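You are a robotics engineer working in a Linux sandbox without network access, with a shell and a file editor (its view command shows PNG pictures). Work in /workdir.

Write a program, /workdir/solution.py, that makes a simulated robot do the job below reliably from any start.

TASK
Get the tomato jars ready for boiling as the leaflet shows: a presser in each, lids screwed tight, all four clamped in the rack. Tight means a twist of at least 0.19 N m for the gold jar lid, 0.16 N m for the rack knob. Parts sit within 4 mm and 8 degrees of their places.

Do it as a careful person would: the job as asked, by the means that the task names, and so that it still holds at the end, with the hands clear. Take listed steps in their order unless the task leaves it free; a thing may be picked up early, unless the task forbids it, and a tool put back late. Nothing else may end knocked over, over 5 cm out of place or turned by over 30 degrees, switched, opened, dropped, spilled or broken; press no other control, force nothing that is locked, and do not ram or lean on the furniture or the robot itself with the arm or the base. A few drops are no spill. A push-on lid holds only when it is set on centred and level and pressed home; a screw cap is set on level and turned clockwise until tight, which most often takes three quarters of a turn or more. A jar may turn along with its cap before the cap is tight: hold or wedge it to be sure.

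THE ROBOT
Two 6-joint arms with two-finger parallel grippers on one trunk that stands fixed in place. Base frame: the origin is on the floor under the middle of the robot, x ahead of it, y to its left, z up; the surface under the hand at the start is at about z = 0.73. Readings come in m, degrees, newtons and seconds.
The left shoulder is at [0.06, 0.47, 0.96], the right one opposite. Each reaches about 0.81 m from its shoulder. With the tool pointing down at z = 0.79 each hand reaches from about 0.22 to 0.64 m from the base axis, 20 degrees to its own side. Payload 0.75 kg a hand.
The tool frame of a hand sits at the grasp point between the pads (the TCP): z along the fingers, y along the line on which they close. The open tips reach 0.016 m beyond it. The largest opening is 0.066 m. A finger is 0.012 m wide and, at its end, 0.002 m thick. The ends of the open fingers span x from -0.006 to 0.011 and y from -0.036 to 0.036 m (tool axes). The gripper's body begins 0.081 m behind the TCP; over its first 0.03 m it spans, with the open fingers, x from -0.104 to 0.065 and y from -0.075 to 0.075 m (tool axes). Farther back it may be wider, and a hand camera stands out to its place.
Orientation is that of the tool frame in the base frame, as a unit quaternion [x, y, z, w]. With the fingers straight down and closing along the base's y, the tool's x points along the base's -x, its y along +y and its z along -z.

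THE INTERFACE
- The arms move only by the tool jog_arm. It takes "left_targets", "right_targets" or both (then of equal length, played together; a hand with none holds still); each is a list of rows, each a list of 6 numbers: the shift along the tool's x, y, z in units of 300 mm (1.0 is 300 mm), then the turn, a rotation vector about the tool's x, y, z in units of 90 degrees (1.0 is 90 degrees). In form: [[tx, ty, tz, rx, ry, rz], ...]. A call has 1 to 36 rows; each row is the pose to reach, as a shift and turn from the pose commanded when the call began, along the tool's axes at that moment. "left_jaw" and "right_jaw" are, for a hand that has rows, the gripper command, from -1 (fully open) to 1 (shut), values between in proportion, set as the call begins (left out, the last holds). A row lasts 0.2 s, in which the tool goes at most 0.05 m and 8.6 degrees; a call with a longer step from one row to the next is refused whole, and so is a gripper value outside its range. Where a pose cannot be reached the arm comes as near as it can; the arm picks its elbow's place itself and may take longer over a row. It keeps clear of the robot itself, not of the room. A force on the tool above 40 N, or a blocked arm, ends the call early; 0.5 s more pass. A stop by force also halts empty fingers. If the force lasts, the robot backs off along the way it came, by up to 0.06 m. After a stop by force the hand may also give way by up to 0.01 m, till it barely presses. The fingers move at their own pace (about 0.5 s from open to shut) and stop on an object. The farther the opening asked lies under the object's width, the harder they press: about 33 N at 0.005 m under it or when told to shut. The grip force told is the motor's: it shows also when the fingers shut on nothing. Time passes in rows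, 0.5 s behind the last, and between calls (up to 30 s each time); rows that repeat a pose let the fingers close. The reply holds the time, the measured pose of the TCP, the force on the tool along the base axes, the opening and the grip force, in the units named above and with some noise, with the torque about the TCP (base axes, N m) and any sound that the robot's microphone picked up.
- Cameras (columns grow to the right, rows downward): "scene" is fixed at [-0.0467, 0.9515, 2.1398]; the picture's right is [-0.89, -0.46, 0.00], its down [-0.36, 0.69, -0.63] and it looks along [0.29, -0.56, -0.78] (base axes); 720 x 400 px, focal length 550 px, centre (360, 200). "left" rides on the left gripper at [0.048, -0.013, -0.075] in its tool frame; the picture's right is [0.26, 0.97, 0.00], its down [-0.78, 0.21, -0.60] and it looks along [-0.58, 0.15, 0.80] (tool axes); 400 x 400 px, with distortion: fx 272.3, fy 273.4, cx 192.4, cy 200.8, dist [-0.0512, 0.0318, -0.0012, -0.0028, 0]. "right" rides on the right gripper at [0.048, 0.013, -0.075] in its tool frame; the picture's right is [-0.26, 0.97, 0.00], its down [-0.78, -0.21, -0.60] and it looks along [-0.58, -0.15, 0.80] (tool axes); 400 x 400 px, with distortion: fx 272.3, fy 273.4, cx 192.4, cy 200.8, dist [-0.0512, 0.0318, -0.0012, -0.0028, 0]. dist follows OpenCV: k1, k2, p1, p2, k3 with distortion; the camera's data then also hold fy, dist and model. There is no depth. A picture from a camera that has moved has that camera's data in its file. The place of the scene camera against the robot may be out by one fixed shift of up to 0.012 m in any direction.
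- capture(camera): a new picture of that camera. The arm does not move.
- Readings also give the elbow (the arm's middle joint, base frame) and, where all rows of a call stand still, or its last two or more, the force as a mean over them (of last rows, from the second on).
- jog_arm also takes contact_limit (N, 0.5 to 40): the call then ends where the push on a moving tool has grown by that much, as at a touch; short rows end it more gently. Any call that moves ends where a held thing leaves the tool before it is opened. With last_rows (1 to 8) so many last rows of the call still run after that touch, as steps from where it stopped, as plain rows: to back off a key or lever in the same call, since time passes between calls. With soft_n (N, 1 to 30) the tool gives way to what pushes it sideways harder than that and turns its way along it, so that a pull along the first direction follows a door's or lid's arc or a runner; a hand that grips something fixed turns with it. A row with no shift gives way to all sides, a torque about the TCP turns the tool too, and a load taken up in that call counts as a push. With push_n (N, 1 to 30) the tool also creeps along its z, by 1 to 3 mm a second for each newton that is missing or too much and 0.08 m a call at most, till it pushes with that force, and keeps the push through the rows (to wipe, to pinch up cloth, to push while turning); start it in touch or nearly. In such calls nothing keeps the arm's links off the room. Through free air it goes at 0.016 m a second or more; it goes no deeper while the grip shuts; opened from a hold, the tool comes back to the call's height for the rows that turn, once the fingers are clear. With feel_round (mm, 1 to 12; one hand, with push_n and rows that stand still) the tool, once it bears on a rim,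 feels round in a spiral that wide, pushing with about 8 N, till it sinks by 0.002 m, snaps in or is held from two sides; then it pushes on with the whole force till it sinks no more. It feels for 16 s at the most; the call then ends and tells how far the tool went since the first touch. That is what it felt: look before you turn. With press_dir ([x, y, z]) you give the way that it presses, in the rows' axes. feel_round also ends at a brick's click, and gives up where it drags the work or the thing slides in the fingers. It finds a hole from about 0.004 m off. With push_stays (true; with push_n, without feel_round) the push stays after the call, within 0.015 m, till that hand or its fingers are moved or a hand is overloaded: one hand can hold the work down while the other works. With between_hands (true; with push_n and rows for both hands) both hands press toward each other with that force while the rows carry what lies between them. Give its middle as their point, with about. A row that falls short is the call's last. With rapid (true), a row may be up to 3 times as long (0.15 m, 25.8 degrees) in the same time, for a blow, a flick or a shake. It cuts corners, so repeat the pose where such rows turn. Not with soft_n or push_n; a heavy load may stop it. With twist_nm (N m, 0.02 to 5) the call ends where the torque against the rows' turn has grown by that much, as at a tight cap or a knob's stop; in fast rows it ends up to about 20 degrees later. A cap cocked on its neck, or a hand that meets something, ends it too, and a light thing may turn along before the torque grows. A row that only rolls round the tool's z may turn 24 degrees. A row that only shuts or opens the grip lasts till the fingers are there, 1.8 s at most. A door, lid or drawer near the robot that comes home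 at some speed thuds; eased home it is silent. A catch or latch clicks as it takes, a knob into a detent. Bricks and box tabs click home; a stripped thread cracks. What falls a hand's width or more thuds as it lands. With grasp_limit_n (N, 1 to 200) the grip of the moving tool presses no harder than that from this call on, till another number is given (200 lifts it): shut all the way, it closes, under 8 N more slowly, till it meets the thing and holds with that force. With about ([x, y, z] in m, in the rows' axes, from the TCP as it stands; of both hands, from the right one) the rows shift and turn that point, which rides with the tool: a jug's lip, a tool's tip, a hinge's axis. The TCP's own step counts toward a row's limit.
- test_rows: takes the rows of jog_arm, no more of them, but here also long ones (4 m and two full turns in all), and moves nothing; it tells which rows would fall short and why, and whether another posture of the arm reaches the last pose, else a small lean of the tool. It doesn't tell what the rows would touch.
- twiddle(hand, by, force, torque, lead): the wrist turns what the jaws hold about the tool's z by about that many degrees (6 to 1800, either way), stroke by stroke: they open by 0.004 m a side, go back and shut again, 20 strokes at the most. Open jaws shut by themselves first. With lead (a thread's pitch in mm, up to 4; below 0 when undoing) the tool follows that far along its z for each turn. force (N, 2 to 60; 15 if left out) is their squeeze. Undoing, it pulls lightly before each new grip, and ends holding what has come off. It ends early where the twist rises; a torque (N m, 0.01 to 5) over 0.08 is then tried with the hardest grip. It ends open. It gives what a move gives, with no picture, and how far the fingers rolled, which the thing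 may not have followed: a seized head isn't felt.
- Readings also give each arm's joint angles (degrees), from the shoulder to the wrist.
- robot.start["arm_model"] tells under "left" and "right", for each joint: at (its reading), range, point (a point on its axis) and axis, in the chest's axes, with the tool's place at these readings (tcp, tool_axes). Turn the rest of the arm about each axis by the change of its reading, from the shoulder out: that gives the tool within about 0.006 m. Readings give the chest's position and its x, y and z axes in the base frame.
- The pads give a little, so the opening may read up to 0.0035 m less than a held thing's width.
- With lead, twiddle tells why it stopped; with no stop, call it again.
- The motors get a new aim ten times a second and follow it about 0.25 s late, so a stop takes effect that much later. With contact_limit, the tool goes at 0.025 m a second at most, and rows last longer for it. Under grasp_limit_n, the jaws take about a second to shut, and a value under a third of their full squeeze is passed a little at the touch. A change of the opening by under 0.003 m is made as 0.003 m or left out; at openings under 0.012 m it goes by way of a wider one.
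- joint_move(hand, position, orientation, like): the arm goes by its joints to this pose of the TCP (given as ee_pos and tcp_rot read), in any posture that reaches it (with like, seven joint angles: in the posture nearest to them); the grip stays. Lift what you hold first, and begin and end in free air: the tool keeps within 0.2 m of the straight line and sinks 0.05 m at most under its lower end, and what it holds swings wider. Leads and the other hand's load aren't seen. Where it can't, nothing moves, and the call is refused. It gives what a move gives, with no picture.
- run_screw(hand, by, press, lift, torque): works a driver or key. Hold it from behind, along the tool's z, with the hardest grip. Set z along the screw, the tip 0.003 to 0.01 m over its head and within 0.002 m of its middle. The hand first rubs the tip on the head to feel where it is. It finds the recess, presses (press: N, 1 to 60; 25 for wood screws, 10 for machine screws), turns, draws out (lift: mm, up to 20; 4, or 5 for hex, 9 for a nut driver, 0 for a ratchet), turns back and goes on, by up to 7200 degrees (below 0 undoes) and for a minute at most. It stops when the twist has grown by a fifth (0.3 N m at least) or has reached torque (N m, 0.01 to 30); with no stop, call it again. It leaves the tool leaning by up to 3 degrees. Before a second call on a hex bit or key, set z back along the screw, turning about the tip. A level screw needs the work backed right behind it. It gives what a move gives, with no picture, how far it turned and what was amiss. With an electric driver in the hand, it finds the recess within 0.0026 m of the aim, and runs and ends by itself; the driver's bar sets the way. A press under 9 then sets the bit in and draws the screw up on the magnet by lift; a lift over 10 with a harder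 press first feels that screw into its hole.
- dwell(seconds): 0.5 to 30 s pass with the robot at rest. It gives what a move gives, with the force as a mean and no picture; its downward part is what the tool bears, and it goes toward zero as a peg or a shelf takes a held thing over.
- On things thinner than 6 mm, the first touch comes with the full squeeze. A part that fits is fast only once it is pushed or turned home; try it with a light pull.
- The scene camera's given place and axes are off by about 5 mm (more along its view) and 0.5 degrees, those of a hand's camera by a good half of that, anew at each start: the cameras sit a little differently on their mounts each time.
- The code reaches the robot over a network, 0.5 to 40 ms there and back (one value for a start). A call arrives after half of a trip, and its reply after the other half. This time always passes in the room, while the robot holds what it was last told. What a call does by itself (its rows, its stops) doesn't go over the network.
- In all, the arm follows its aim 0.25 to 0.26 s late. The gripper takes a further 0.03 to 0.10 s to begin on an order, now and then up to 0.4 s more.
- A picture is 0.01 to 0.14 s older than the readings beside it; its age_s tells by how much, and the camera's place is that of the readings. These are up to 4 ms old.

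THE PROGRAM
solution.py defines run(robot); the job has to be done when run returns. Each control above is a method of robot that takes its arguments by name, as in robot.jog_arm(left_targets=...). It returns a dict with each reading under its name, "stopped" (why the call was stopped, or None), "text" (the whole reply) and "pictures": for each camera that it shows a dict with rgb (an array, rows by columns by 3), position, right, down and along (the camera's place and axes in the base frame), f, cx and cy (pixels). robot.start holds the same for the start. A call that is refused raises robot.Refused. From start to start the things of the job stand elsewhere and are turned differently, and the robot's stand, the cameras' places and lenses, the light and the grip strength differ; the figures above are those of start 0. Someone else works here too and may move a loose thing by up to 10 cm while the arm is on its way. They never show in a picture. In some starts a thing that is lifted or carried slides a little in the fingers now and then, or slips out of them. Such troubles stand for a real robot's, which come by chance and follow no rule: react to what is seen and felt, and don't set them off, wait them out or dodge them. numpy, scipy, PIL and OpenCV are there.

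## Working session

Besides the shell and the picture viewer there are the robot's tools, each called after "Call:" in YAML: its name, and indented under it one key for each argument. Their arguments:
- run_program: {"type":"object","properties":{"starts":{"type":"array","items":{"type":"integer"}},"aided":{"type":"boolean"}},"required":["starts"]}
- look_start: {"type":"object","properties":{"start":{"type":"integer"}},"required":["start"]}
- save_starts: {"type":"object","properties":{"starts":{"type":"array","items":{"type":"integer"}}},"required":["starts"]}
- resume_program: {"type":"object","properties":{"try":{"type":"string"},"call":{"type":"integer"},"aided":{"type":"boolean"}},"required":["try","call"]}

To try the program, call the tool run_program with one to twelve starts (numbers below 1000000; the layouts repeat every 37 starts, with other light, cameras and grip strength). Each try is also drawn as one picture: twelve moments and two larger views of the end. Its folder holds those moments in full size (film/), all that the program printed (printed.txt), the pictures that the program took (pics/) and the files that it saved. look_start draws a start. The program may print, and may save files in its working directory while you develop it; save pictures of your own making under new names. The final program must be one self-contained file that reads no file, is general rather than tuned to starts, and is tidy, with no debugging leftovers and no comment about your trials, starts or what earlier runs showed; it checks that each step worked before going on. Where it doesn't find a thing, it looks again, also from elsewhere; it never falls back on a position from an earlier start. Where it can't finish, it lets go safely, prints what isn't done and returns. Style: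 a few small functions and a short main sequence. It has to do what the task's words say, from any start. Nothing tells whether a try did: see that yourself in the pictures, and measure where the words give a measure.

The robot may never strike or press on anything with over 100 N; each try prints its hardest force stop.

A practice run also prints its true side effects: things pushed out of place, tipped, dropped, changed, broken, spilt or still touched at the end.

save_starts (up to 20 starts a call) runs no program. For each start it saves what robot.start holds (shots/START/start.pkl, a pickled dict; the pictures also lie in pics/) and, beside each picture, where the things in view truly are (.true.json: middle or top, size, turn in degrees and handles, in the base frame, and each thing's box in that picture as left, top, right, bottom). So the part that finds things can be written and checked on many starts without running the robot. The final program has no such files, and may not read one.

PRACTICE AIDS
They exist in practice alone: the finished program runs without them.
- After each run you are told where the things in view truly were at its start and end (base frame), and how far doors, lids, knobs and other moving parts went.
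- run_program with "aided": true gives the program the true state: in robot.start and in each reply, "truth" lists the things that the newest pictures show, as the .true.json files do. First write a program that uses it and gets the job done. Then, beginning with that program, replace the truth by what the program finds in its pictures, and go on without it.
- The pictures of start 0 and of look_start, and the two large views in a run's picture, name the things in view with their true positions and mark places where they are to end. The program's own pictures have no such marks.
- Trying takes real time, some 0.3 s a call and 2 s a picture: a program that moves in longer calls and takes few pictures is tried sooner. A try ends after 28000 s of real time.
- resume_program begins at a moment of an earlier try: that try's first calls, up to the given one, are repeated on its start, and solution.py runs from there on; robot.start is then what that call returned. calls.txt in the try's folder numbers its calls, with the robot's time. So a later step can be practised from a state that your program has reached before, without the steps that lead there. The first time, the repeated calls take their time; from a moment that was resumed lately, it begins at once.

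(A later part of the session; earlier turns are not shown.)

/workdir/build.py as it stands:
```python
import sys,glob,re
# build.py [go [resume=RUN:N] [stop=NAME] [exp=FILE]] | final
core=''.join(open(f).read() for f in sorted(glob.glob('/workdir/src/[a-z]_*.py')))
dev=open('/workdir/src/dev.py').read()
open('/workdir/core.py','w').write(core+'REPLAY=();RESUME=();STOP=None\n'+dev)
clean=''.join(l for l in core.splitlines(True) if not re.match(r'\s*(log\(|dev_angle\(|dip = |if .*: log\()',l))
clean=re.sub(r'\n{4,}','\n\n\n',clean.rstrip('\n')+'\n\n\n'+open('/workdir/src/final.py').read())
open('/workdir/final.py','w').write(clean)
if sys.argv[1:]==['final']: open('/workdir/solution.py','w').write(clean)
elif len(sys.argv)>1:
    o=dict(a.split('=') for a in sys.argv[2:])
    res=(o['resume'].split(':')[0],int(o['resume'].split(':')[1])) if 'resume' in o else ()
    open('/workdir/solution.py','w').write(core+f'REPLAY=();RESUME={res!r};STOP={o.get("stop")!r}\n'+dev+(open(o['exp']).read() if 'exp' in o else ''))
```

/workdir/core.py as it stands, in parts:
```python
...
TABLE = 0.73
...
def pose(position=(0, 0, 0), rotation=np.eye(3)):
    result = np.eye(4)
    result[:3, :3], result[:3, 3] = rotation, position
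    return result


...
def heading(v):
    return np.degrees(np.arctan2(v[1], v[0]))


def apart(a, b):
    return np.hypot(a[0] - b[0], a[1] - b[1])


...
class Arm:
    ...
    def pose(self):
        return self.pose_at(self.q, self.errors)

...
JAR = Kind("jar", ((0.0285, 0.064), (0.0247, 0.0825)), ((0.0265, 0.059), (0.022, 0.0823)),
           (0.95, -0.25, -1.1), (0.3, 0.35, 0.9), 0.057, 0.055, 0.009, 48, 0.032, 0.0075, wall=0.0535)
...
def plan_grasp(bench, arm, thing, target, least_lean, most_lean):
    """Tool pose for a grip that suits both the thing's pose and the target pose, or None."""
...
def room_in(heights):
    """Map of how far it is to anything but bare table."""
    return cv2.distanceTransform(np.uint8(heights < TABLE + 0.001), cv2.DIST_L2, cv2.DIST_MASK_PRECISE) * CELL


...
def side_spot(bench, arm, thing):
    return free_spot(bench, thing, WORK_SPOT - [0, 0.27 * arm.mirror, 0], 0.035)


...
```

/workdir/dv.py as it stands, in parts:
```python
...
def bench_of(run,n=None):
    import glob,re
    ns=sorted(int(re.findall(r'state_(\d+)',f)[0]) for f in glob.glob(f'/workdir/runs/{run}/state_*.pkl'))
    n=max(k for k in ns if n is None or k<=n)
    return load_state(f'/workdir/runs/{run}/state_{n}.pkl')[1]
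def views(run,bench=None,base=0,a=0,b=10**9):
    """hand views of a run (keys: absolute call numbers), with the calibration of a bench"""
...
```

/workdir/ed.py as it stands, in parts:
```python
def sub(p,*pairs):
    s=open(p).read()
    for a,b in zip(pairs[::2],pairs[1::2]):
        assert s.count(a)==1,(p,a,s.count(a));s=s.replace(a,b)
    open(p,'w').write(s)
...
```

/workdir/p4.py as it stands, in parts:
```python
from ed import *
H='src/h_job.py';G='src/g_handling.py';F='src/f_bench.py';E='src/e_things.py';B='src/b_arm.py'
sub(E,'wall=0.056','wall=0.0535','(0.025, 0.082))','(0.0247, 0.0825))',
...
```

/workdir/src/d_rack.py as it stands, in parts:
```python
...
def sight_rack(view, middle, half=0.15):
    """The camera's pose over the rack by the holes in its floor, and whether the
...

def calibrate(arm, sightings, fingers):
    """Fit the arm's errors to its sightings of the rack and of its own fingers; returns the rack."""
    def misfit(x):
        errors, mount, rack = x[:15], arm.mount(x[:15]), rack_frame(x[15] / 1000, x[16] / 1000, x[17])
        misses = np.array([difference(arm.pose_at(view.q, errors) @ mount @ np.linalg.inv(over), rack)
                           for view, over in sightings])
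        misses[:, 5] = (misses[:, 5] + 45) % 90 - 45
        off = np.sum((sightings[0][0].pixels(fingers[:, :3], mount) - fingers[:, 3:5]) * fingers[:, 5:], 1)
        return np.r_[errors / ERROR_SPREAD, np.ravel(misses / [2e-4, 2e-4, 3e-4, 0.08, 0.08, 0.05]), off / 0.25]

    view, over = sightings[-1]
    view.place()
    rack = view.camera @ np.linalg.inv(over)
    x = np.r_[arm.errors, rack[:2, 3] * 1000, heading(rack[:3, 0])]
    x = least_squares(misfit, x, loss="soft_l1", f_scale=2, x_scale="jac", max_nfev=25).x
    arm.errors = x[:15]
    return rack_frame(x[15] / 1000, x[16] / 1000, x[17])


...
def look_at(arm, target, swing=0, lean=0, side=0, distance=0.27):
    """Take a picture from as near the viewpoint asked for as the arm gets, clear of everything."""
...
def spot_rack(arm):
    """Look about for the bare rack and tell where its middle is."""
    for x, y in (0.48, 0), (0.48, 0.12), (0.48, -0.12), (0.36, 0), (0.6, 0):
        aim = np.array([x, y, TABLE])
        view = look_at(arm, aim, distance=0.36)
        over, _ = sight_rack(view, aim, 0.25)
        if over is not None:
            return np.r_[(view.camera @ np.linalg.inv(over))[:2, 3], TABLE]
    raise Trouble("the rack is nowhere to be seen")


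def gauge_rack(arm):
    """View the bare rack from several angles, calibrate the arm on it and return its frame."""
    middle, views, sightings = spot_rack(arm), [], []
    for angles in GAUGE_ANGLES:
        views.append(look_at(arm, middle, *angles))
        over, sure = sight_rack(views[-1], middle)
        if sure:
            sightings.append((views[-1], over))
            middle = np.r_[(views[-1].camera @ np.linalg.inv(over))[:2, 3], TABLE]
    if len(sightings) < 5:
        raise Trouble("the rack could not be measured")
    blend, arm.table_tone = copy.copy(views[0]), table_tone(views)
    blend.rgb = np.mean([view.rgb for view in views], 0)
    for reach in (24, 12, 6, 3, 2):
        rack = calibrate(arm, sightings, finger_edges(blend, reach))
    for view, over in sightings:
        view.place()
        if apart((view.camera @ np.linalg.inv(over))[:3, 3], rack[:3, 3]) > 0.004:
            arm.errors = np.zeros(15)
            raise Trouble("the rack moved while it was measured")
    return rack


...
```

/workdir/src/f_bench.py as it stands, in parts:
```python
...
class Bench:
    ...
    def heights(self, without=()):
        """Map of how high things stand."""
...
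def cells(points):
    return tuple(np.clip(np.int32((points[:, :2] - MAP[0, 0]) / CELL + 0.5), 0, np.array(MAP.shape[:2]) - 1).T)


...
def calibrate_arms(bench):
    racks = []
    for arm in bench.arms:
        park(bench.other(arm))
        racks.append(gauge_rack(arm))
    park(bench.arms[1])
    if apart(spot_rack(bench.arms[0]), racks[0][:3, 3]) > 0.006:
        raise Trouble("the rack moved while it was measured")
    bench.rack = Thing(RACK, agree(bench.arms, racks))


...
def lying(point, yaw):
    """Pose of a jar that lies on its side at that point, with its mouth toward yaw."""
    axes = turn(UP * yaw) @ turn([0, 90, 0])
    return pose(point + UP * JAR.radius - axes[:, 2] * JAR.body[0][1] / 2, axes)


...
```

```bash
cd /workdir && cat src/g_handling.py src/h_job.py src/final.py
```

```text
# ---------------------------------------------------------------- picking and putting

MARGINS, MARGIN_MERITS = (0.002, 0.004, 0.008, 0.012), np.array([5, 5, 3, 2])
OVER_ALL = TABLE + RACK.height + 0.018
PAD_MIDDLE = 0.003


def opening(kind, play=0.014):
    return min(kind.width + play, FULL_GAP)


def widened(heights):
    return [cv2.dilate(heights, disc(margin)) for margin in MARGINS]


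def sinking(heights, tool, points):
    """How deep the points of a hand at that pose are in the map."""
    points = carry(tool, points)
    return np.max(heights[cells(points)] - points[:, 2])


def hold(kind, lean):
    """Pose of a gripped thing in the tool's axes."""
    axes = pointing(0, lean)
    return np.linalg.inv(pose(UP * kind.grip_height - axes @ [PAD_MIDDLE, 0, kind.grip_depth], axes))


def best_turn(arm, maps, place, held, gap):
    """Of the tool poses that have the held thing at place, the roomiest and easiest, and its merit."""
    options = []
    for yaw in range(0, 360, 8):
        tool = place @ pose(rotation=turn(UP * yaw)) @ np.linalg.inv(held)
        high = shifted(tool, UP * max(OVER_ALL - place[2, 3], 0.03))
        if arm.stretch(high) < REACH and abs(arm.roll(tool)) < 160:
            depths = np.array([sinking(each, tool, hand_points(gap)) for each in maps])
            strain = 150 * max(arm.stretch(tool) - 0.55, 0) + abs(arm.roll(tool)) / 60 + 20 * tool[2, 1] ** 2
            if depths[0] < 0.004:
                options.append((MARGIN_MERITS @ (depths < 0.001) - strain, tool, high))
    for merit, tool, high in sorted(options, key=lambda each: -each[0]):
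        if arm.reaches(tool) and arm.reaches(high):
            return merit, tool
    return -np.inf, None


def maps_around(bench, thing, point):
    """Maps of what the hand must avoid at that point: all but the thing and the stack it goes on."""
    stack = [each for each in (bench.rack, *bench.packed.values()) if apart(each.foot, point) < 0.012]
    return widened(bench.heights([thing, *stack]))


def plan_grasp(bench, arm, thing, target, least_lean, most_lean):
    """Tool pose for a grip that suits both the thing's pose and the target pose, or None."""
    ends = [(maps_around(bench, thing, thing.foot), thing.place, opening(thing.kind)),
            (maps_around(bench, thing, target[:3, 3]), target, opening(thing.kind, 0.007))]
    best = -np.inf, None
    for lean in range(least_lean, most_lean + 1, 4):
        (first, tool), (second, _) = (best_turn(arm, maps, place, hold(thing.kind, lean), gap)
                                      for maps, place, gap in ends)
        if first + second - abs(lean) / 8 > best[0]:
            best = first + second - abs(lean) / 8, tool
    log("  plan", np.array([best[0], 0 if best[1] is None else np.degrees(np.arccos(min(1, -best[1][:3, 2] @ thing.place[:3, 2])))]))
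    return best[1]


def travel(bench, arm, goal, **options):
    """Go to goal, no higher than needed to pass over everything."""
    points = hand_points(FULL_GAP if arm.load is None else opening(arm.load.kind))
    if arm.load:
        points = np.r_[points, carry(arm.held, body_points(arm.load.kind)[::3])]
    heights = cv2.dilate(bench.heights([arm.load]), disc(0.014))
    high = [shifted(end, UP * (max(arm.pose[2, 3], goal[2, 3]) - end[2, 3])) for end in (arm.pose, goal)]
    poses = [arm.pose_at(q, arm.errors) for q in arm.way(arm.joints_for(high[0], arm.q), high[1])]
    level = high[0][2, 3] + max(sinking(heights, each, points) for each in poses) + 0.012
    if arm.pose[2, 3] < level - 0.002:
        arm.rise(level)
    if goal[2, 3] < level:
        arm.move(shifted(goal, UP * (level - goal[2, 3])), within=0.004, speed=0.02)
    arm.move(goal, speed=0.02, **options)


def pick(bench, arm, thing, tool):
    """Close in on the thing with a last look, and grip it."""
    if tool is None:
        raise Trouble(f"a {thing.kind.name} cannot be gripped where it is")
    kind, held = thing.kind, np.linalg.inv(tool) @ thing.place
    clear = (UP if thing.fallen else thing.place[:3, 2]) * (kind.height - kind.grip_height + 0.02)
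    travel(bench, arm, shifted(tool, clear), within=0.001)
    view = arm.look()
    if not (measure_rack(bench, [view]) if kind is RACK else refit(thing, [view], UNMOVED)):
        raise Trouble(f"a {kind.name} is no longer where it was")
    tool = shifted(tool, carry(thing.place, UP * kind.grip_height) - carry(tool @ held, UP * kind.grip_height))
    arm.move(shifted(tool, clear * 0.7), within=0.0008, speed=0.005, gap=opening(kind))
    arm.move(tool, within=0.001, speed=0.008)
    if not -0.004 < arm.grip(0) - kind.width < 0.002:
        raise Trouble(f"the grip on a {kind.name} failed")
    gripped = np.linalg.inv(arm.pose) @ thing.place
    arm.load, arm.held = thing, pose(gripped[:3, 3] * [1, 0, 1], gripped[:3, :3])
    log("  gripped", round(arm.gap * 1000, 1), carry(arm.held, UP * kind.grip_height) * 1000)


def check_hold(arm):
    """See how the load sits in the fingers now."""
    kind, view = arm.load.kind, arm.look()
    if abs(arm.gap - kind.width) > 0.004:
        raise Trouble(f"a {kind.name} slipped out of the fingers")
    place, support = fit(kind, [view], view.tool @ arm.held, (3, 0.4, 3, 1, 5), view.tool[:3, :3], starts=24)
    held = np.linalg.inv(view.tool) @ place
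    log("  held", difference(held, arm.held) * [1000, 1000, 1000, 1, 1, 1], round(support, 2))
    if support > 0.5:
        arm.held = held


def hover(bench, arm, target, height):
    """Bring the load's foot that high over the target, upright. Returns the tool's pose for the target."""
    maps, gap = maps_around(bench, arm.load, target), opening(arm.load.kind, 0.007)
    for look in range(3):
        _, tool = best_turn(arm, maps, pose(target), arm.held, gap)
        if tool is None:
            raise Trouble(f"the {arm.name} arm cannot put a {arm.load.kind.name} there")
        if look == 0:
            travel(bench, arm, shifted(tool, UP * height), within=0.002)
        check_hold(arm)
        load = arm.pose @ arm.held
        righting = turn(np.degrees(np.cross(load[:3, 2], UP)))
        tool = pose(target, righting @ load[:3, :3]) @ np.linalg.inv(arm.held)
        if Thing(arm.load.kind, load).tilt < 3:
            break
        arm.move(shifted(tool, UP * height), within=0.002, speed=0.01)
    return tool


def lower(arm, height, overshoot):
    """Lower the load straight down until its foot is at that height; tell how far it stays above."""
    foot = (arm.pose @ arm.held)[2, 3]
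    arm.glide(shifted(arm.pose, UP * (height - overshoot - foot)), speed=0.003)
    return (arm.pose @ arm.held)[2, 3] - height


def release(arm):
    thing, arm.load = arm.load, None
    arm.grip(opening(thing.kind, 0.007))
    arm.rise(max(SAFE_HEIGHT, arm.pose[2, 3] + 0.04))
    return thing


def room_in(heights):
    """Map of how far it is to anything but bare table."""
    return cv2.distanceTransform(np.uint8(heights < TABLE + 0.001), cv2.DIST_L2, cv2.DIST_MASK_PRECISE) * CELL


def free_spot(bench, thing, near, margin, without=()):
    """The place on the bare table nearest to near that has that margin round the thing."""
    roomy = room_in(bench.heights([thing, *bench.packed.values(), *without])) > thing.kind.radius + margin
    if not roomy.any():
        raise Trouble("there is no room on the table")
    return np.r_[MAP[roomy][np.linalg.norm(MAP[roomy] - near[:2], axis=1).argmin()], TABLE]


def side_spot(bench, arm, thing):
    return free_spot(bench, thing, WORK_SPOT - [0, 0.27 * arm.mirror, 0], 0.035)


def set_down(bench, arm, spot):
    arm.move(shifted(hover(bench, arm, spot, 0.015), UP * 0.008), within=0.002, speed=0.005)
    lower(arm, spot[2], 0.003)
    release(arm).place = pose(spot)


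def turn_round(bench, arm, jar, spot):
    """Lay a fallen jar down with its mouth toward the shoulder, from where it can be stood up."""
    target = lying(spot, heading(arm.shoulder - spot))
    pick(bench, arm, jar, plan_grasp(bench, arm, jar, target, 70, 130))
    _, tool = best_turn(arm, maps_around(bench, jar, spot), target, arm.held, opening(JAR, 0.007))
    if tool is None:
        raise Trouble("a fallen jar cannot be turned round")
    travel(bench, arm, shifted(tool, UP * 0.01))
    arm.glide(shifted(tool, UP * -0.002), speed=0.003)
    release(arm).place = target


def set_aside(bench, arm, thing):
    """Stand a thing on the bare table, where the arm has it easy."""
    spot = side_spot(bench, arm, thing)
    tool = plan_grasp(bench, arm, thing, pose(spot), -52, 60)
    if tool is None and thing.fallen:
        return turn_round(bench, arm, thing, spot)
    pick(bench, arm, thing, tool)
    set_down(bench, arm, spot)


def insert(arm, seat):
    """Let the load into its seat, feeling for the way in if it catches on the edge."""
    kind = arm.load.kind
    entry = TABLE + kind.entry
    if lower(arm, entry - 0.006, 0.003) > 0.0035:
        log("  caught", (arm.pose @ arm.held)[:3, 3] * 1000)
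        arm.jog(np.zeros((10, 6)), push_n=8, feel_round=4, press_dir=(-arm.pose[2, :3]).tolist())
        arm.relax()
        check_hold(arm)
        load = Thing(kind, arm.pose @ arm.held)
        if load.foot[2] > entry - 0.0025 or load.tilt > 7:
            raise Trouble(f"a {kind.name} does not go into its seat")
    if kind.entry - kind.seat > 0.01 and lower(arm, seat[2], 0.003) > 0.005:
        raise Trouble(f"a {kind.name} does not go all the way down")
    log("  down", ((arm.pose @ arm.held)[:3, 3] - seat) * 1000, arm.reply[arm.name + "_ft_force"])


# ---------------------------------------------------------------- the steps of the job

RACK_EASING = 0.005
FINGERTIPS = 0.016
STROKE = 324
LID_PRESS, LID_TWIST, LID_PITCH, THREAD_DRAG = 32.5, 0.19, 0.004, 0.025
WEDGE_PUSH, WEDGE_TILT = 8.5, 0.8
KNOB_PRESS, KNOB_TWIST = 8, 0.16


def slide_route(bench, spot):
    """Two straight legs, as rows of points, along which the rack stays clear of the boards."""
    room, start = room_in(bench.ground), bench.rack.foot

    def cost(legs):
        route = np.concatenate(legs)
        tightness = np.maximum(RACK.radius + 0.025 - room[cells(route[1:])], 0)
        return np.linalg.norm(np.diff(route, axis=0), axis=1) @ (1 + (tightness / 0.005) ** 2)

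    bends = (start + spot) / 2 + block((-0.1, -0.1, 0), (0.1, 0.1, 0), 0.01)
    return min(((np.linspace(start, bend, 20), np.linspace(bend, spot, 20)) for bend in bends), key=cost)


def clear_route(bench, legs):
    route = cKDTree(np.concatenate(legs)[:, :2])
    for thing in bench.loose:
        if thing not in bench.stowed and route.query(thing.points[:, :2])[0].min() < RACK.radius + 0.005:
            arm = bench.arm_for(thing.foot)
            examine(bench, arm, thing)
            set_aside(bench, arm, thing)


def fetch_rack(bench):
    """Slide the rack, by its post, to where the wrists can turn straight over it."""
    spot = free_spot(bench, bench.rack, WORK_SPOT, 0.005, bench.loose)
    if apart(spot, bench.rack.foot) < 0.025 or any(thing.kind is PLATE for thing in bench.stowed):
        return
    clear_route(bench, slide_route(bench, spot))
    arm = bench.arm_for(bench.rack.foot)
    inspect_rack(bench, arm)
    tool = plan_grasp(bench, arm, bench.rack, pose(spot), -20, RACK.lean)
    if tool is None and bench.packed:
        return
    pick(bench, arm, bench.rack, tool)
    grip = shifted(arm.pose, UP * RACK_EASING - bench.rack.foot)
    for leg in slide_route(bench, spot):
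        stopped = arm.glide(shifted(grip, leg[-1]), speed=0.01)
        bench.shift_rack(pose(np.r_[(arm.pose @ arm.held)[:2, 3], TABLE], bench.rack.place[:3, :3]))
        log("  slid", leg[-1] * 1000, (arm.pose @ arm.held)[:3, 3] * 1000, arm.reply[arm.name + "_ft_force"])
        if stopped or apart(bench.rack.foot, leg[-1]) > 0.025:
            raise Trouble("the rack does not slide")
    lower(arm, TABLE, 0)
    release(arm)
    bench.rack_views = arm, inspect_rack(bench, arm)
    if apart(spot, bench.rack.foot) > 0.025:
        raise Trouble("the rack is not where it was slid to")


def view_rack(bench, arm):
    """Fresh views of the rack by that arm, with the rack at its work spot."""
    if bench.rack_views[0] is not arm:
        bench.rack_views = arm, inspect_rack(bench, arm)
    return bench.rack_views[1]


def rack_unmoved(bench, arm):
    """Whether the waiting arm still sees the rack where it was."""
    place, support = fit_rim(bench, [bench.other(arm).look()], spread=(2, 2, 1, 0.2, 0.2))
    log("  watch", (place[:3, 3] - bench.rack.foot) * 1000, round(support, 2))
    return support > 0.25 and apart(place[:3, 3], bench.rack.foot) < 0.008


def seat_for(bench, views, kind, cup):
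    """Where a thing of that kind has to go, given how the jar stands in that cup."""
    seat = bench.seat(kind, cup)
    if (JAR, cup) in bench.packed:
        seat[:2] = fit(JAR, views, pose(bench.seat(JAR, cup)), IN_CUP, starts=0)[0][:2, 3]
    return seat


def pack(bench, kind, cup=None):
    """Put a loose thing of that kind into its seat, and see that it is there."""
    fetch_rack(bench)
    things = [thing for thing in bench.loose if thing.kind is kind]
    if not things:
        raise Trouble(f"no {kind.name} is to be seen")
    thing = min(things, key=lambda thing: min(apart(arm.shoulder, thing.foot) for arm in bench.arms)
                * (thing not in bench.stowed))
    arm = bench.arm_for(thing.foot)
    seat = seat_for(bench, view_rack(bench, arm), kind, cup)
    for _ in range(3):
        examine(bench, arm, thing)
        tool = plan_grasp(bench, arm, thing, pose(seat), -20, kind.lean)
        if tool is not None:
            break
        set_aside(bench, arm, thing)
    pick(bench, arm, thing, tool)
    tool = hover(bench, arm, seat, kind.entry - kind.seat + 0.014)
    if not rack_unmoved(bench, arm):
        raise Trouble("the rack has moved")
    arm.move(shifted(tool, UP * (kind.entry - kind.seat + 0.004)), within=0.0008, speed=0.005)
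    log("  over", ((arm.pose @ arm.held)[:3, 3] - seat) * 1000)
    insert(arm, seat)
    release(arm).place = pose(seat)
    bench.rack_views = arm, inspect_rack(bench, arm)
    if not refit(thing, bench.rack_views[1], IN_RACK, 8) or thing.tilt > 6:
        raise Trouble(f"a {kind.name} does not sit right")
    thing.straighten()
    miss = thing.foot - bench.seat(kind, cup)
    if np.hypot(*miss[:2]) > 0.007 or abs(miss[2]) > 0.004:
        raise Trouble(f"a {kind.name} is not in its place")
    bench.loose.remove(thing)
    bench.packed[kind, cup] = thing


def upright(arm, point, roll):
    return arm.rolled(pose(point, pointing(heading(point - arm.shoulder))), roll)


def rub_lid(arm, middle, step, count, push=0):
    """One clockwise stroke of so many steps with the fingertips pressed on the lid; tells the torques read.
    A push (1 outward, -1 inward) also wedges the jar against its cup, mostly by the fingertip
    that travels that way. The stroke ends early if the hand starts to wander off the lid."""
    way = push * unit((middle - arm.shoulder) * [1, 1, 0])
    axes = turn(-WEDGE_TILT * way) @ upright(arm, middle, -step * count / 2)[:3, :3]
    arm.move(pose(middle + UP * 0.006, axes), within=0.001, speed=0.005)
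    arm.glide(shifted(arm.pose, UP * (middle[2] - 0.002 - arm.pose[2, 3])), speed=0.003)
    torques = []
    try:
        arm.press(LID_PRESS - arm.caution)
        if push:
            arm.bear(WEDGE_PUSH * way)
        while len(torques) < count and apart(arm.pose[:3, 3], middle) < 0.0065 and arm.pose[2, 3] > middle[2] - 0.007:
            torques.append(arm.twist(step))
        log("  rub", arm.caution, push, (arm.pose[:3, 3] - middle) * 1000, np.array(torques), arm.reply[arm.name + "_ft_force"])
        arm.caution = max(arm.caution - 0.3, 0)
    except Stopped:
        log("  stopped", np.array(torques))
        arm.caution = min(arm.caution + 1.5, 6)
    middle[2] = np.clip(arm.pose[2, 3], middle[2] - LID_PITCH, middle[2])
    arm.rise(middle[2] + 0.01)
    return torques


def run_lid_down(arm, middle):
    """Turn the lid down its thread, and note the torque that the wrist reads while it runs freely."""
    torques = []
    for _ in range(5):
        torques += rub_lid(arm, middle, STROKE / 12, 12 - len(torques))
        if len(torques) > 9:
            arm.running_torque = min(np.median(torques), arm.running_torque + 0.03)
            return
    raise Trouble("a lid cannot be turned")


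def wring_lid(arm, middle):
    """Turn on in short strokes until three of them have met the full twist. Returns the twist reached."""
    twists = [0, 0, 0]
    for push in (1, -1) * 6:
        torques = rub_lid(arm, middle, 9, 6, push)[1:]
        if len(torques) > 2:
            twists.append(np.mean(sorted(torques)[-3:]) - arm.running_torque + THREAD_DRAG)
        log("   twist", round(twists[-1], 3), dev_angle(arm))
        if sorted(twists)[-3] > LID_TWIST:
            break
    return np.mean(sorted(twists)[-3:])


def is_down(lid):
    return lid.foot[2] < TABLE + LID.seat - LID_PITCH / 4


def tighten_lid(bench, cup):
    """Turn the lid with both fingertips pressed on its top. The push also holds the jar still."""
    fetch_rack(bench)
    lid = bench.packed[LID, cup]
    arm = bench.arm_for(lid.foot)
    if not refit(lid, view_rack(bench, arm), ON_THREAD, 4):
        raise Trouble("a lid is not on its jar")
    bench.rack_views = None, None
    middle = carry(lid.place, UP * LID.height) + UP * FINGERTIPS
    travel(bench, arm, upright(arm, middle + UP * 0.02, -STROKE / 2), gap=0.044)
    dev_angle(arm, True)
    if not rack_unmoved(bench, arm):
        raise Trouble("the rack has moved")
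    if not is_down(lid) or arm.running_torque == np.inf:
        run_lid_down(arm, middle)
    twist = wring_lid(arm, middle)
    log("  twist", round(twist, 3))
    arm.rise(SAFE_HEIGHT)
    if not refit(lid, view_rack(bench, arm), ON_THREAD, 4) or not is_down(lid):
        raise Trouble("a lid has not gone down on its thread")
    if twist < LID_TWIST:
        raise Trouble("a lid does not get tight")


def screw_knob(arm, idle):
    """One clockwise stroke with the knob in the fingers; tell whether it came tight."""
    twists = [0]
    while arm.mirror * arm.q[5] < STROKE / 2 - 1:
        step = 3 if twists[-1] > KNOB_TWIST else 15
        twists.append(arm.twist(min(step, STROKE / 2 - arm.mirror * arm.q[5])) - idle)
        if min(twists[-3:]) > KNOB_TWIST and np.mean(twists[-3:]) > 1.6 * KNOB_TWIST:
            log("  tight", np.array(twists), arm.pose[:3, 3] * 1000)
            return True
    log("  stroke", np.array(twists), arm.pose[:3, 3] * 1000)
    return False


def tighten_knob(bench):
    """Run the knob down the post, stroke by stroke, until it clamps the plate."""
    knob = bench.packed[KNOB, None]
    arm = bench.arm_for(knob.foot)
    if not refit(knob, view_rack(bench, arm), ON_THREAD, 4):
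        raise Trouble("the knob is not on the post")
    bench.rack_views = None, None
    tool = upright(arm, np.r_[knob.foot[:2], TABLE + KNOB.seat + FINGERTIPS], -STROKE / 2)
    travel(bench, arm, shifted(tool, UP * 0.04), gap=opening(KNOB))
    idle = np.mean([arm.twist(15) for _ in range(6)])
    log("  friction", round(idle, 3))
    if not rack_unmoved(bench, arm):
        raise Trouble("the rack has moved")
    for _ in range(12):
        arm.move(tool, within=0.0008, speed=0.008)
        if abs(arm.grip(0) - KNOB.width) > 0.004:
            raise Trouble("the grip on the knob failed")
        arm.press(KNOB_PRESS)
        tight = screw_knob(arm, idle)
        arm.grip(opening(KNOB))
        if tight:
            arm.rise(SAFE_HEIGHT + 0.02)
            seen = refit(knob, view_rack(bench, arm), ON_THREAD, 8)
            if seen and knob.foot[2] < TABLE + PLATE.seat + PLATE.height + 0.003:
                return
            break
    raise Trouble("the knob does not get tight")


def let_go(bench):
    """Put down what the hands still hold, and lift them clear."""
    for arm in bench.arms:
        arm.relax()
        if arm.load not in (None, bench.rack) and abs(arm.gap - arm.load.kind.width) < 0.004:
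            with suppress(Trouble, arm.robot.Refused):
                set_down(bench, arm, side_spot(bench, arm, arm.load))
        arm.load = None
        with suppress(Trouble, arm.robot.Refused):
            arm.grip(min(arm.gap + 0.008, FULL_GAP))
            if arm.pose[2, 3] < SAFE_HEIGHT:
                arm.rise(SAFE_HEIGHT)
    bench.rack_views = None, None


def achieve(bench, step, *details):
    """Do a step; after a trouble, let go, look everything over and try again."""
    for attempt in range(6):
        try:
            if attempt and bench.ground is not None:
                survey(bench)
            log("==", step.__name__, [getattr(d, "name", d) for d in details])
            step(bench, *details)
            return True
        except (Trouble, bench.arms[0].robot.Refused) as trouble:
            print(f"Trouble: {trouble}")
            log("TROUBLE", trouble)
            let_go(bench)
    return False


def job_steps():
    steps = [("measuring the rack", calibrate_arms), ("looking over the table", survey)]
    steps += [(f"{kind.name} {cup + 1}", pack, kind, cup) for kind in (JAR, PRESSER, LID) for cup in range(4)]
    steps += [(f"tightening lid {cup + 1}", tighten_lid, cup) for cup in range(4)]
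    steps += [(kind.name, pack, kind) for kind in (PLATE, KNOB)] + [("tightening the knob", tighten_knob)]
    return steps


def run(robot):
    bench, steps = Bench(robot), job_steps()
    while steps and achieve(bench, *steps[0][1:]):
        steps.pop(0)
    for arm in bench.arms:
        with suppress(Trouble, robot.Refused):
            park(arm)
    print("Not done: " + ", ".join(step[0] for step in steps) if steps else "The jars are ready for boiling.")
```

```bash
cd /workdir && cat src/dev.py e12.py e12a.py ed.py dv.py lg.py tr.py ang.py
```

```text
# ======== dev harness
import pickle, time, traceback
np.set_printoptions(precision=2, suppress=True, linewidth=200)
def zip_reply(r):
    r = dict(r); r['pictures'] = {k: dict(p, rgb=cv2.imencode('.png', p['rgb'])[1]) for k, p in r.get('pictures', {}).items()}; return r
def unzip_reply(r):
    r = dict(r); r['pictures'] = {k: dict(p, rgb=cv2.imdecode(p['rgb'], 1)) for k, p in r.get('pictures', {}).items()}; return r
class TapeEnd(BaseException): pass
class Tape:
    """Logs all calls; replays the first `upto` calls of an earlier log."""
    def __init__(s, robot, replay=None, upto=10**9):
        s.live = robot; s.log = []; s.old = []
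        if replay:
            s.old = pickle.load(open(f'/workdir/runs/{replay}/log.pkl', 'rb'))[:upto + 1]
            s.start = unzip_reply(s.old[0][2])
        else: s.start = robot.start
        s.log.append(('start', {}, zip_reply(s.start)))
        s.Refused = robot.Refused if robot else type('Refused', (Exception,), {})
        s.last = s.start; s.truth = s.start.get('truth')
    def __getattr__(s, name):
        def call(**kw):
            n = len(s.log)
            if n < len(s.old):
                if s.old[n][0] != name: raise TapeEnd(f'replay differs at {n}: {s.old[n][0]} / {name}')
                r = unzip_reply(s.old[n][2]); s.log.append(s.old[n])
            else:
                if s.live is None: raise TapeEnd('end')
                r = getattr(s.live, name)(**kw); s.log.append((name, kw, zip_reply(r)))
            s.last = r
            if r.get('pictures') and 'truth' in r: s.truth = r['truth']
            return r
        return call
    @property
    def n(s): return len(s.log) - 1
    def save(s):
        if s.live is not None: pickle.dump(s.log, open('log.pkl', 'wb'))
def truths(tape, name): return [t for t in tape.truth if t['name'] == name]
TAPE=[None];BASE=[0]
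def log(*a):
    if TAPE[0] and TAPE[0].live is not None:
        with open('log.txt','a') as f: print(TAPE[0].n+BASE[0],*a,file=f)
    else: print(*a)
A0=[0]
def dev_angle(arm,first=False):
    if not TAPE[0].truth: return ''
    TAPE[0].capture(camera='left' if arm.name=='right' else 'right');T=TAPE[0].truth;p=arm.pose[:3,3]
    try:
        f=lambda n:min((t for t in T if t['name']==n),key=lambda t:apart(t['centre'],p))
        l,j=f('gold jar lid'),f('small tomato jar')
        a=(j['yaw']-l['yaw']) if apart(l['centre'],p)<.04>apart(j['centre'],p) else np.nan
        if first: A0[0]=a
        return 'angle %.0f jar %.0f'%((a-A0[0]-180)%360+180,j['yaw'])
    except Exception as e: return repr(e)
def lid_angles(T):
    L=[t for t in T if t['name']=='gold jar lid' and t['centre'][2]>0.8];J=[t for t in T if t['name']=='small tomato jar']
    key=lambda t:(t['centre'][1]>np.mean([l['centre'][1] for l in L]),t['centre'][0]<np.mean([l['centre'][0] for l in L]))
    if len(L)==4==len(J): return np.array([(j['yaw']-l['yaw'])%360 for l,j in zip(sorted(L,key=key),sorted(J,key=key))])
KINDS={k.name:k for k in(RACK,JAR,PRESSER,LID,PLATE,KNOB)}
def dump_state(obj,path):
    class P(pickle.Pickler):
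        def persistent_id(s,o): return 'tape' if isinstance(o,Tape) else o.name if isinstance(o,Kind) else None
    with open(path,'wb') as f: P(f).dump(obj)
def load_state(path,tape=None):
    class U(pickle.Unpickler):
        def persistent_load(s,i): return tape if i=='tape' else KINDS[i]
        def find_class(s,m,n): return globals()[n] if n in('Bench','Arm','View','Thing') else super().find_class(m,n)
    return U(open(path,'rb')).load()
def do_steps(bench,steps,first=0):
    tape=TAPE[0]
    for i,(name,step,*details) in enumerate(steps):
        if i<first: continue
        t0=time.time()
        if not achieve(bench,step,*details):
            print('Not done:',name);break
        if tape.live is not None: dump_state((i+1,bench),f'state_{tape.n+BASE[0]}.pkl')
        log('done',name,'%.0fs'%(time.time()-t0))
        if STOP and name==STOP: break
    for arm in bench.arms: park(arm)
def run(robot):
    import sys,types
    m=types.ModuleType('solution');m.__dict__.update(globals());sys.modules['solution']=m
    for c in(Bench,Arm,View,Thing): c.__module__='solution'
    tape=TAPE[0]=Tape(robot,*REPLAY)
    try:
        if RESUME:
            first,bench=load_state(f'/workdir/runs/{RESUME[0]}/state_{RESUME[1]}.pkl',tape);BASE[0]=RESUME[1]
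            for a in bench.arms: a.running_torque=a.running_torque or np.inf
            do_steps(bench,job_steps(),first)
        else: do_steps(Bench(tape), job_steps())
    except (Exception, TapeEnd): traceback.print_exc(file=sys.stdout)
    finally: tape.save()

# ---- test of the recovery: the test itself lets things fall
_hover=hover;DONE=set();RNG=[]
def hover(bench,arm,target,height):
    if not RNG:
        RNG.append(np.random.default_rng(int(abs(TAPE[0].start['left_ee_pos'][0])*1e4)))
        RNG.append(DROPS(RNG[0]))
    rng=RNG[0];kind=arm.load.kind;key=(kind.name,sum(k[0] is kind for k in bench.packed))
    if key in RNG[1] and key not in DONE:
        DONE.add(key)
        if kind is JAR:
            spot=free_spot(bench,arm.load,np.array([rng.uniform(.3,.5),rng.uniform(.05,.3),0]),0.04)
            if key[1]==3: spot=arm.load.foot*[1,1,0]+UP*BOARD_TOP
            maps=maps_around(bench,arm.load,spot)
            for _ in range(40):
                yaw=rng.uniform(0,360);place=pose(spot+UP*0.028,turn(UP*yaw)@turn([0,48,0]))
                tool=best_turn(arm,maps,place,arm.held,FULL_GAP)[1]
                if tool is not None: break
            log('TEST tip',spot*1000,round(yaw));travel(bench,arm,tool)
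        else:
            tool=best_turn(arm,maps_around(bench,arm.load,target),pose(target),arm.held,opening(kind,0.007))[1]
            goal=shifted(tool,UP*height);arm.rise(goal[2,3]);P=arm.path(goal,0.02);arm.follow(P[:max(3,int(len(P)*rng.uniform(.2,.9)))])
            log('TEST drop',(arm.pose@arm.held)[:3,3]*1000)
        arm.grip(FULL_GAP)
        raise Stopped('test drop')
    return _hover(bench,arm,target,height)

# ---- test of the recovery: the test itself lets things fall
_hover=hover;DONE=set();RNG=[]
def hover(bench,arm,target,height):
    if not RNG:
        RNG.append(np.random.default_rng(int(abs(TAPE[0].start['left_ee_pos'][0])*1e4)))
        RNG.append(DROPS(RNG[0]))
    rng=RNG[0];kind=arm.load.kind;key=(kind.name,sum(k[0] is kind for k in bench.packed))
    if key in RNG[1] and key not in DONE:
        DONE.add(key)
        if kind is JAR:
            spot=free_spot(bench,arm.load,np.array([rng.uniform(.3,.5),rng.uniform(.05,.3),0]),0.04)
            if key[1]==3: spot=arm.load.foot*[1,1,0]+UP*BOARD_TOP
            maps=maps_around(bench,arm.load,spot)
            for _ in range(40):
                yaw=rng.uniform(0,360);place=pose(spot+UP*0.028,turn(UP*yaw)@turn([0,48,0]))
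                tool=best_turn(arm,maps,place,arm.held,FULL_GAP)[1]
                if tool is not None: break
            log('TEST tip',spot*1000,round(yaw));travel(bench,arm,tool)
        else:
            tool=best_turn(arm,maps_around(bench,arm.load,target),pose(target),arm.held,opening(kind,0.007))[1]
            goal=shifted(tool,UP*height);arm.rise(goal[2,3]);P=arm.path(goal,0.02);arm.follow(P[:max(3,int(len(P)*rng.uniform(.2,.9)))])
            log('TEST drop',(arm.pose@arm.held)[:3,3]*1000)
        arm.grip(FULL_GAP)
        raise Stopped('test drop')
    return _hover(bench,arm,target,height)
DROPS=lambda r:{('jar',0)}
_min=min
def min(*a,**k):
    if 'key' in k and isinstance(a[0],list) and a[0] and isinstance(a[0][0],Thing): return _min([t for t in a[0] if t.fallen] or a[0],**k)
    return _min(*a,**k)
def sub(p,*pairs):
    s=open(p).read()
    for a,b in zip(pairs[::2],pairs[1::2]):
        assert s.count(a)==1,(p,a,s.count(a));s=s.replace(a,b)
    open(p,'w').write(s)
def between(p,a,b,new):
    s=open(p).read();i=s.index(a);j=s.index(b,i+1);open(p,'w').write(s[:i]+new+s[j:])
from core import *
import core,mont
def show(ims,out='v/a.png',cols=3,scale=1):
    mont.mont([np.ascontiguousarray(i[...,::-1]) if i.ndim==3 else np.dstack([i]*3) for i in ims],out,cols,scale)
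def replay(run,exp,upto=10**9,fn='main',quiet=True):
    """re-run an experiment on its log; returns all Views (call number, view, truth)"""
    import io,contextlib
    views=[];old=Arm.look
    def look(s):
        v=old(s);v.n=s.robot.n;v.truth=s.robot.truth;views.append(v);return v
    Arm.look=look
    g=dict(vars(core));exec(open(exp).read(),g);t=Tape(None,run,upto)
    with contextlib.redirect_stdout(io.StringIO() if quiet else __import__('sys').stdout):
        try: g[fn](t)
        except TapeEnd as e: print(e)
    Arm.look=old
    return views
def circ(c,r,n=60,axis=UP):
    a=np.linspace(0,2*np.pi,n,endpoint=False);u=unit(np.cross(axis,[0,1,0.]));w=np.cross(axis,u)
    return np.asarray(c)+r*(np.cos(a)[:,None]*u+np.sin(a)[:,None]*w)
def draw(v,curves,k=2,box=None,cam=None,col=(255,255,0),gain=1):
    im=cv2.resize(np.clip(v.rgb*float(gain),0,255).astype(np.uint8),None,fx=k,fy=k,interpolation=cv2.INTER_CUBIC)
    for c in curves:
        for u in v.pixels(c,cam):
            if np.abs(u).max()<2000: cv2.circle(im,tuple(np.int32(np.round((u+.5)*k-.5))),0 if k<3 else 1,col,-1)
    if box is not None:
        u=np.int32(np.clip(v.pixels(np.array(box[0],float),cam),box[1],400-box[1]))
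        im=im[(u[1]-box[1])*k:(u[1]+box[1])*k,(u[0]-box[1])*k:(u[0]+box[1])*k]
    return im
def views_of(run,state):
    """all hand views in a run's log, with the arms' calibration from a saved state (run, n)"""
    log=pickle.load(open(f'/workdir/runs/{run}/log.pkl','rb'));arms={}
    for d in pickle.load(open(f'/workdir/runs/{state[0]}/state_{state[1]}.pkl','rb')):
        a=Arm.__new__(Arm);a.__dict__.update(d);arms[a.name]=a
    out={}
    for i,(n,k,r) in enumerate(log):
        if 'left_ee_pos' in r:
            for a in arms.values(): a.read(r)
        if n=='capture' and k['camera'] in arms:
            r=unzip_reply(r);v=View(arms[k['camera']],r['pictures'][k['camera']]);v.truth=r.get('truth');v.n=i;out[i]=v
    return out
def bench_of(run,n=None):
    import glob,re
    ns=sorted(int(re.findall(r'state_(\d+)',f)[0]) for f in glob.glob(f'/workdir/runs/{run}/state_*.pkl'))
    n=max(k for k in ns if n is None or k<=n)
    return load_state(f'/workdir/runs/{run}/state_{n}.pkl')[1]
def views(run,bench=None,base=0,a=0,b=10**9):
    """hand views of a run (keys: absolute call numbers), with the calibration of a bench"""
    bench=bench or bench_of(run);arms={x.name:copy.copy(x) for x in bench.arms};out={}
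    for i,(n,k,r) in enumerate(pickle.load(open(f'/workdir/runs/{run}/log.pkl','rb'))):
        if not a-3<=i+base<=b: continue
        if 'left_ee_pos' in r:
            for x in arms.values(): x.read(r)
        if n=='capture' and k['camera'] in arms and i+base>=a:
            r=unzip_reply(r);v=View(arms[k['camera']],r['pictures'][k['camera']]);v.truth=r.get('truth');v.n=i+base;out[i+base]=v
    return out
from core import *
import sys
log=pickle.load(open(f'runs/{sys.argv[1]}/log.pkl','rb'));base=int(sys.argv[4]) if len(sys.argv)>4 else 0
for i in range(int(sys.argv[2])-base,min(int(sys.argv[3])+1-base,len(log))):
    n,kw,r=log[i]
    if n=='capture': print(i+base,n,kw['camera']);continue
    h='left' if 'left_targets' in kw or kw.get('hand')=='left' else 'right'
    extra=[l[:50] for l in r['text'].split('\n') if not l.startswith(('stops so','left_','right_','right joints','left joints','chest','time'))]
    f=lambda v,k,d=0:' '.join(f'{x*k:.{d}f}' for x in v)
    print(i+base,h[0],len(kw.get(h+'_targets',[])),*[f'{k[-6:]}={v:.2f}' for k,v in kw.items() if 'targets' not in k and not isinstance(v,(list,str))],'|',f(r[h+'_ee_pos'],1000,1),'|',f(np.array(r[h+'_joint angles'])[JOINTS],1),'|',round(r[h+'_finger_gap']*1000,1),'|',f(r[h+'_ft_force'],1),'|',r[h+'_torque'][2],*extra)
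# tr.py RUN : changes of true positions seen in the log
from core import *
import sys
log=pickle.load(open(f'runs/{sys.argv[1]}/log.pkl','rb'));base=int(sys.argv[2]) if len(sys.argv)>2 else 0
seen={}
for i,(n,k,r) in enumerate(log):
    if not r.get('pictures'): continue
    for t in r.get('truth',[]):
        c=np.array(t['centre']);L=seen.setdefault(t['name'],[])
        if not any(np.linalg.norm(c-p)<0.002 for p in L):
            L.append(c)
            if i>0 and (len(sys.argv)<4 or sys.argv[3] in t['name']): print(i+base,t['name'],c*1000,t.get('yaw'))
# ang.py RUN... : how far each lid was turned on its jar
from core import *
import sys
for run in sys.argv[1:]:
    log=pickle.load(open(f'runs/{run}/log.pkl','rb'));H={};rack=None
    for i,(n,k,r) in enumerate(log):
        if not r.get('pictures') or 'truth' not in r: continue
        T=r['truth']
        for t in T:
            if t['name']=='boiling rack': rack=t['centre']
        for l in T:
            if l['name']=='gold jar lid' and 0.81<l['centre'][2]<0.8205 and 'yaw' in l:
                for j in T:
                    if j['name']=='small tomato jar' and apart(j['centre'],l['centre'])<0.003 and 'yaw' in j:
                        key=2*int(l['centre'][1]>rack[1])+int(l['centre'][0]<rack[0])
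                        e=(round(l['centre'][2]*1000),(j['yaw']-l['yaw'])%360);L=H.setdefault(key,[])
                        if not L or L[-1][1:]!=e: L.append((i,*e))
    print(run,{k:(int((L[-1][2]-[e for e in L if e[1]>=819][-1][2]-180)%360+180),L[-1][1]) for k,L in sorted(H.items()) if any(e[1]>=819 for e in L)})
```

```bash
cd /workdir && python - <<'E'
from ed import *
sub('src/d_rack.py',
'''def calibrate(arm, sightings''','''def rack_middle(view, over):
    return np.r_[(view.camera @ np.linalg.inv(over))[:2, 3], TABLE]


def calibrate(arm, sightings''',
'''            return np.r_[(view.camera @ np.linalg.inv(over))[:2, 3], TABLE]
    raise''','''            return rack_middle(view, over)
    raise''',
'''            middle = np.r_[(views[-1].camera @ np.linalg.inv(over))[:2, 3], TABLE]''','''            middle = rack_middle(views[-1], over)''',
'''apart((view.camera @ np.linalg.inv(over))[:3, 3], rack[:3, 3])''','''apart(rack_middle(view, over), rack[:3, 3])''')
sub('src/f_bench.py',
'''    if apart(spot_rack(bench.arms[0]), racks[0][:3, 3]) > 0.006:
''','''    middle = racks[0][:3, 3]
    view = look_at(bench.arms[0], middle)
    over, _ = sight_rack(view, middle)
    if over is None or apart(rack_middle(view, over), middle) > 0.004:
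''')
E
python build.py; ls runs | tail -30; cat > t66.py <<'E'
from dv import *
import io,contextlib,sys
b=bench_of(sys.argv[1]);print(b.rack.foot)
arm=b.arms[0];jar=[t for t in b.loose if t.kind is JAR][0]
room=room_in(b.heights([jar]))
print('side',side_spot(b,arm,jar),side_spot(b,b.arms[1],jar))
ys=np.arange(-0.08,0.5,0.06)
print('    ',ys)
for x in np.arange(0.24,0.66,0.05):
    row=[]
    for y in ys:
        spot=np.array([x,y,TABLE])
        if room[cells(spot[None])][0]<JAR.radius+0.02: row.append('  #  ');continue
        jar.place=lying(spot,heading(arm.shoulder-spot))
        s=io.StringIO()
        with contextlib.redirect_stdout(s): t=plan_grasp(b,arm,jar,pose(side_spot(b,arm,jar)),-52,60)
        row.append('  -  ' if t is None else '%5.1f'%float(s.getvalue().split('[')[1].split()[0]))
    print('%.2f'%x,*row)
E
time python t66.py 039_start11
```

```text
034_start1
034_start12
034_start14
034_start17
034_start23
034_start3
034_start5
034_start8
035_start5
036_start5
037_start1
037_start10
037_start12
037_start2
037_start23
037_start3
037_start4
037_start6
037_start7
037_start9
038_start11
038_start13
038_start15
038_start16
039_start11
039_start13
039_start15
039_start16
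039_start18
039_start19
[0.29 0.   0.73]
side [0.25 0.39 0.73] [ 0.31 -0.34  0.73]
     [-0.08 -0.02  0.04  0.1   0.16  0.22  0.28  0.34  0.4   0.46]
0.24   #     #     #     #     -     #     -     #     -     -  
0.29   #     #     #     #     #     #     #     #     #     -  
0.34   #     #     #     #     #     #     #     #     -     -  
0.39   #     #     #     #     #     #     #     #     -     -  
0.44   -     #     #     #     #     #     #     #     -     #  
0.49  22.4  21.5   #     #     #     #     #     #     #     #  
0.54  20.7  23.4   #     #     #     #     #     #     #     #  
0.59   -    22.0   #     #     #     #     #     #     #     #  
0.64   #     #    21.9   #     #     #     #     #     #     #  
real	1m16.559s
user	1m16.594s
sys	0m0.152s
```

```bash
cd /workdir && for s in 15 16; do echo == $s; tail -42 runs/039_start$s/log.txt | cut -c1-170; python tr.py 039_start$s 0 tomato | tail -3; done
```

```text
== 15
149 rack [294.55  -2.92] 0.69
153   fit jar [432.56  65.38 757.57] 86.9 0.7 0.94
153   plan [-inf   0.]
153   plan [-inf   0.]
153   plan [-inf   0.]
153 TROUBLE a jar cannot be gripped where it is
188 rack [294.48  -1.27] 0.79
188 survey [('c', 601, -277), ('j', 521, 364), ('j', 473, 180), ('j', 432, 65), ('j', 607, 190), ('l', 486, -169), ('l', 413, -156), ('l', 369, -280), ('l', 489, -259), (
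188 == pack ['jar', 0]
193 rack [294.77  -3.05] 0.68
197   fit jar [432.7   65.14 757.39] 87.1 0.72 0.94
197   plan [-inf   0.]
197   plan [-inf   0.]
197   plan [-inf   0.]
197 TROUBLE a jar cannot be gripped where it is
233 rack [294.51  -1.27] 0.78
233 survey [('c', 601, -277), ('j', 521, 364), ('j', 473, 180), ('j', 433, 66), ('j', 607, 190), ('l', 413, -156), ('l', 485, -169), ('l', 368, -281), ('l', 489, -259), (
233 == pack ['jar', 0]
238 rack [294.39  -2.91] 0.69
242   fit jar [433.06  65.19 757.46] 87.2 0.71 0.94
242   plan [-inf   0.]
242   plan [-inf   0.]
242   plan [-inf   0.]
242 TROUBLE a jar cannot be gripped where it is
277 rack [294.47  -1.3 ] 0.79
277 survey [('c', 601, -277), ('j', 521, 364), ('j', 432, 65), ('j', 473, 180), ('j', 607, 190), ('l', 413, -156), ('l', 485, -169), ('l', 369, -280), ('l', 489, -259), (
277 == pack ['jar', 0]
282 rack [294.53  -2.99] 0.7
286   fit jar [433.    65.32 757.5 ] 87.3 0.71 0.94
286   plan [-inf   0.]
286   plan [-inf   0.]
286   plan [-inf   0.]
286 TROUBLE a jar cannot be gripped where it is
321 rack [294.46  -1.33] 0.79
321 survey [('c', 601, -277), ('j', 522, 364), ('j', 432, 65), ('j', 473, 180), ('j', 607, 190), ('l', 486, -169), ('l', 413, -155), ('l', 369, -281), ('l', 490, -259), (
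321 == pack ['jar', 0]
326 rack [294.47  -2.9 ] 0.68
330   fit jar [432.88  65.28 757.21] 86.8 0.7 0.93
330   plan [-inf   0.]
330   plan [-inf   0.]
330   plan [-inf   0.]
330 TROUBLE a jar cannot be gripped where it is
7 tomato jar leaflet [792.  18. 863.] -88.0
113 small tomato jar [401.  88. 759.] 55.0
== 16
97 rack [294.27   1.21] 0.77
101   fit jar [542.25 266.63 737.67] 0.5 0.84 0.91
101   plan [25.01 12.  ]
104   fit jar [542.61 265.7  738.13] 0.3 0.83 0.98
113   gripped 56.4 [3.08 0.23 7.56]
113 TEST tip [288. 250. 730.] 106
113   dip 16 801
114   dip 13 836
117 TROUBLE test drop
153 rack [294.37   1.13] 0.83
153 survey [('c', 643, -297), ('j', 645, 207), ('j', 521, 80), ('j', 611, 81), ('j', 229, 247), ('l', 401, -433), ('l', 595, -448), ('l', 540, -358), ('l', 459, -332), ('
153 == pack ['jar', 0]
158 rack [294.36   1.29] 0.77
162   fit jar [228.92 248.83 755.38] 86.5 0.5 0.55
162 TROUBLE a jar is no longer where it was
198 rack [294.37   1.11] 0.82
198 survey [('c', 642, -297), ('j', 645, 207), ('j', 611, 81), ('j', 522, 80), ('j', 229, 247), ('l', 401, -433), ('l', 595, -448), ('l', 540, -358), ('l', 459, -332), ('
198 == pack ['jar', 0]
203 rack [294.31   1.27] 0.77
207   fit jar [228.98 248.51 755.2 ] 86.5 0.48 0.53
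207 TROUBLE a jar is no longer where it was
243 rack [294.34   1.16] 0.82
243 survey [('c', 642, -297), ('j', 645, 207), ('j', 612, 81), ('j', 522, 81), ('j', 229, 247), ('l', 401, -433), ('l', 594, -447), ('l', 540, -358), ('l', 459, -332), ('
243 == pack ['jar', 0]
248 rack [294.4    1.19] 0.77
252   fit jar [228.8  248.64 755.35] 86.4 0.49 0.54
252 TROUBLE a jar is no longer where it was
288 rack [294.34   1.18] 0.82
288 survey [('c', 642, -297), ('j', 645, 208), ('j', 611, 81), ('j', 521, 80), ('j', 229, 247), ('l', 401, -433), ('l', 595, -448), ('l', 459, -332), ('l', 540, -358), ('
288 == pack ['jar', 0]
293 rack [294.48   1.45] 0.76
297   fit jar [228.63 248.64 755.6 ] 86.4 0.48 0.52
297 TROUBLE a jar is no longer where it was
333 rack [294.27   1.08] 0.83
333 survey [('c', 642, -297), ('j', 645, 207), ('j', 522, 81), ('j', 612, 81), ('j', 229, 247), ('l', 401, -433), ('l', 595, -448), ('l', 539, -358), ('l', 459, -332), ('
333 == pack ['jar', 0]
338 rack [294.23   1.21] 0.78
342   fit jar [228.79 248.62 755.23] 86.5 0.5 0.54
342   plan [-inf   0.]
342   plan [-inf   0.]
342   plan [-inf   0.]
342 TROUBLE a jar cannot be gripped where it is
3 tomato jar board [565. 165. 734.] -90.0
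122 small tomato jar [212. 282. 758.] 31.0
```

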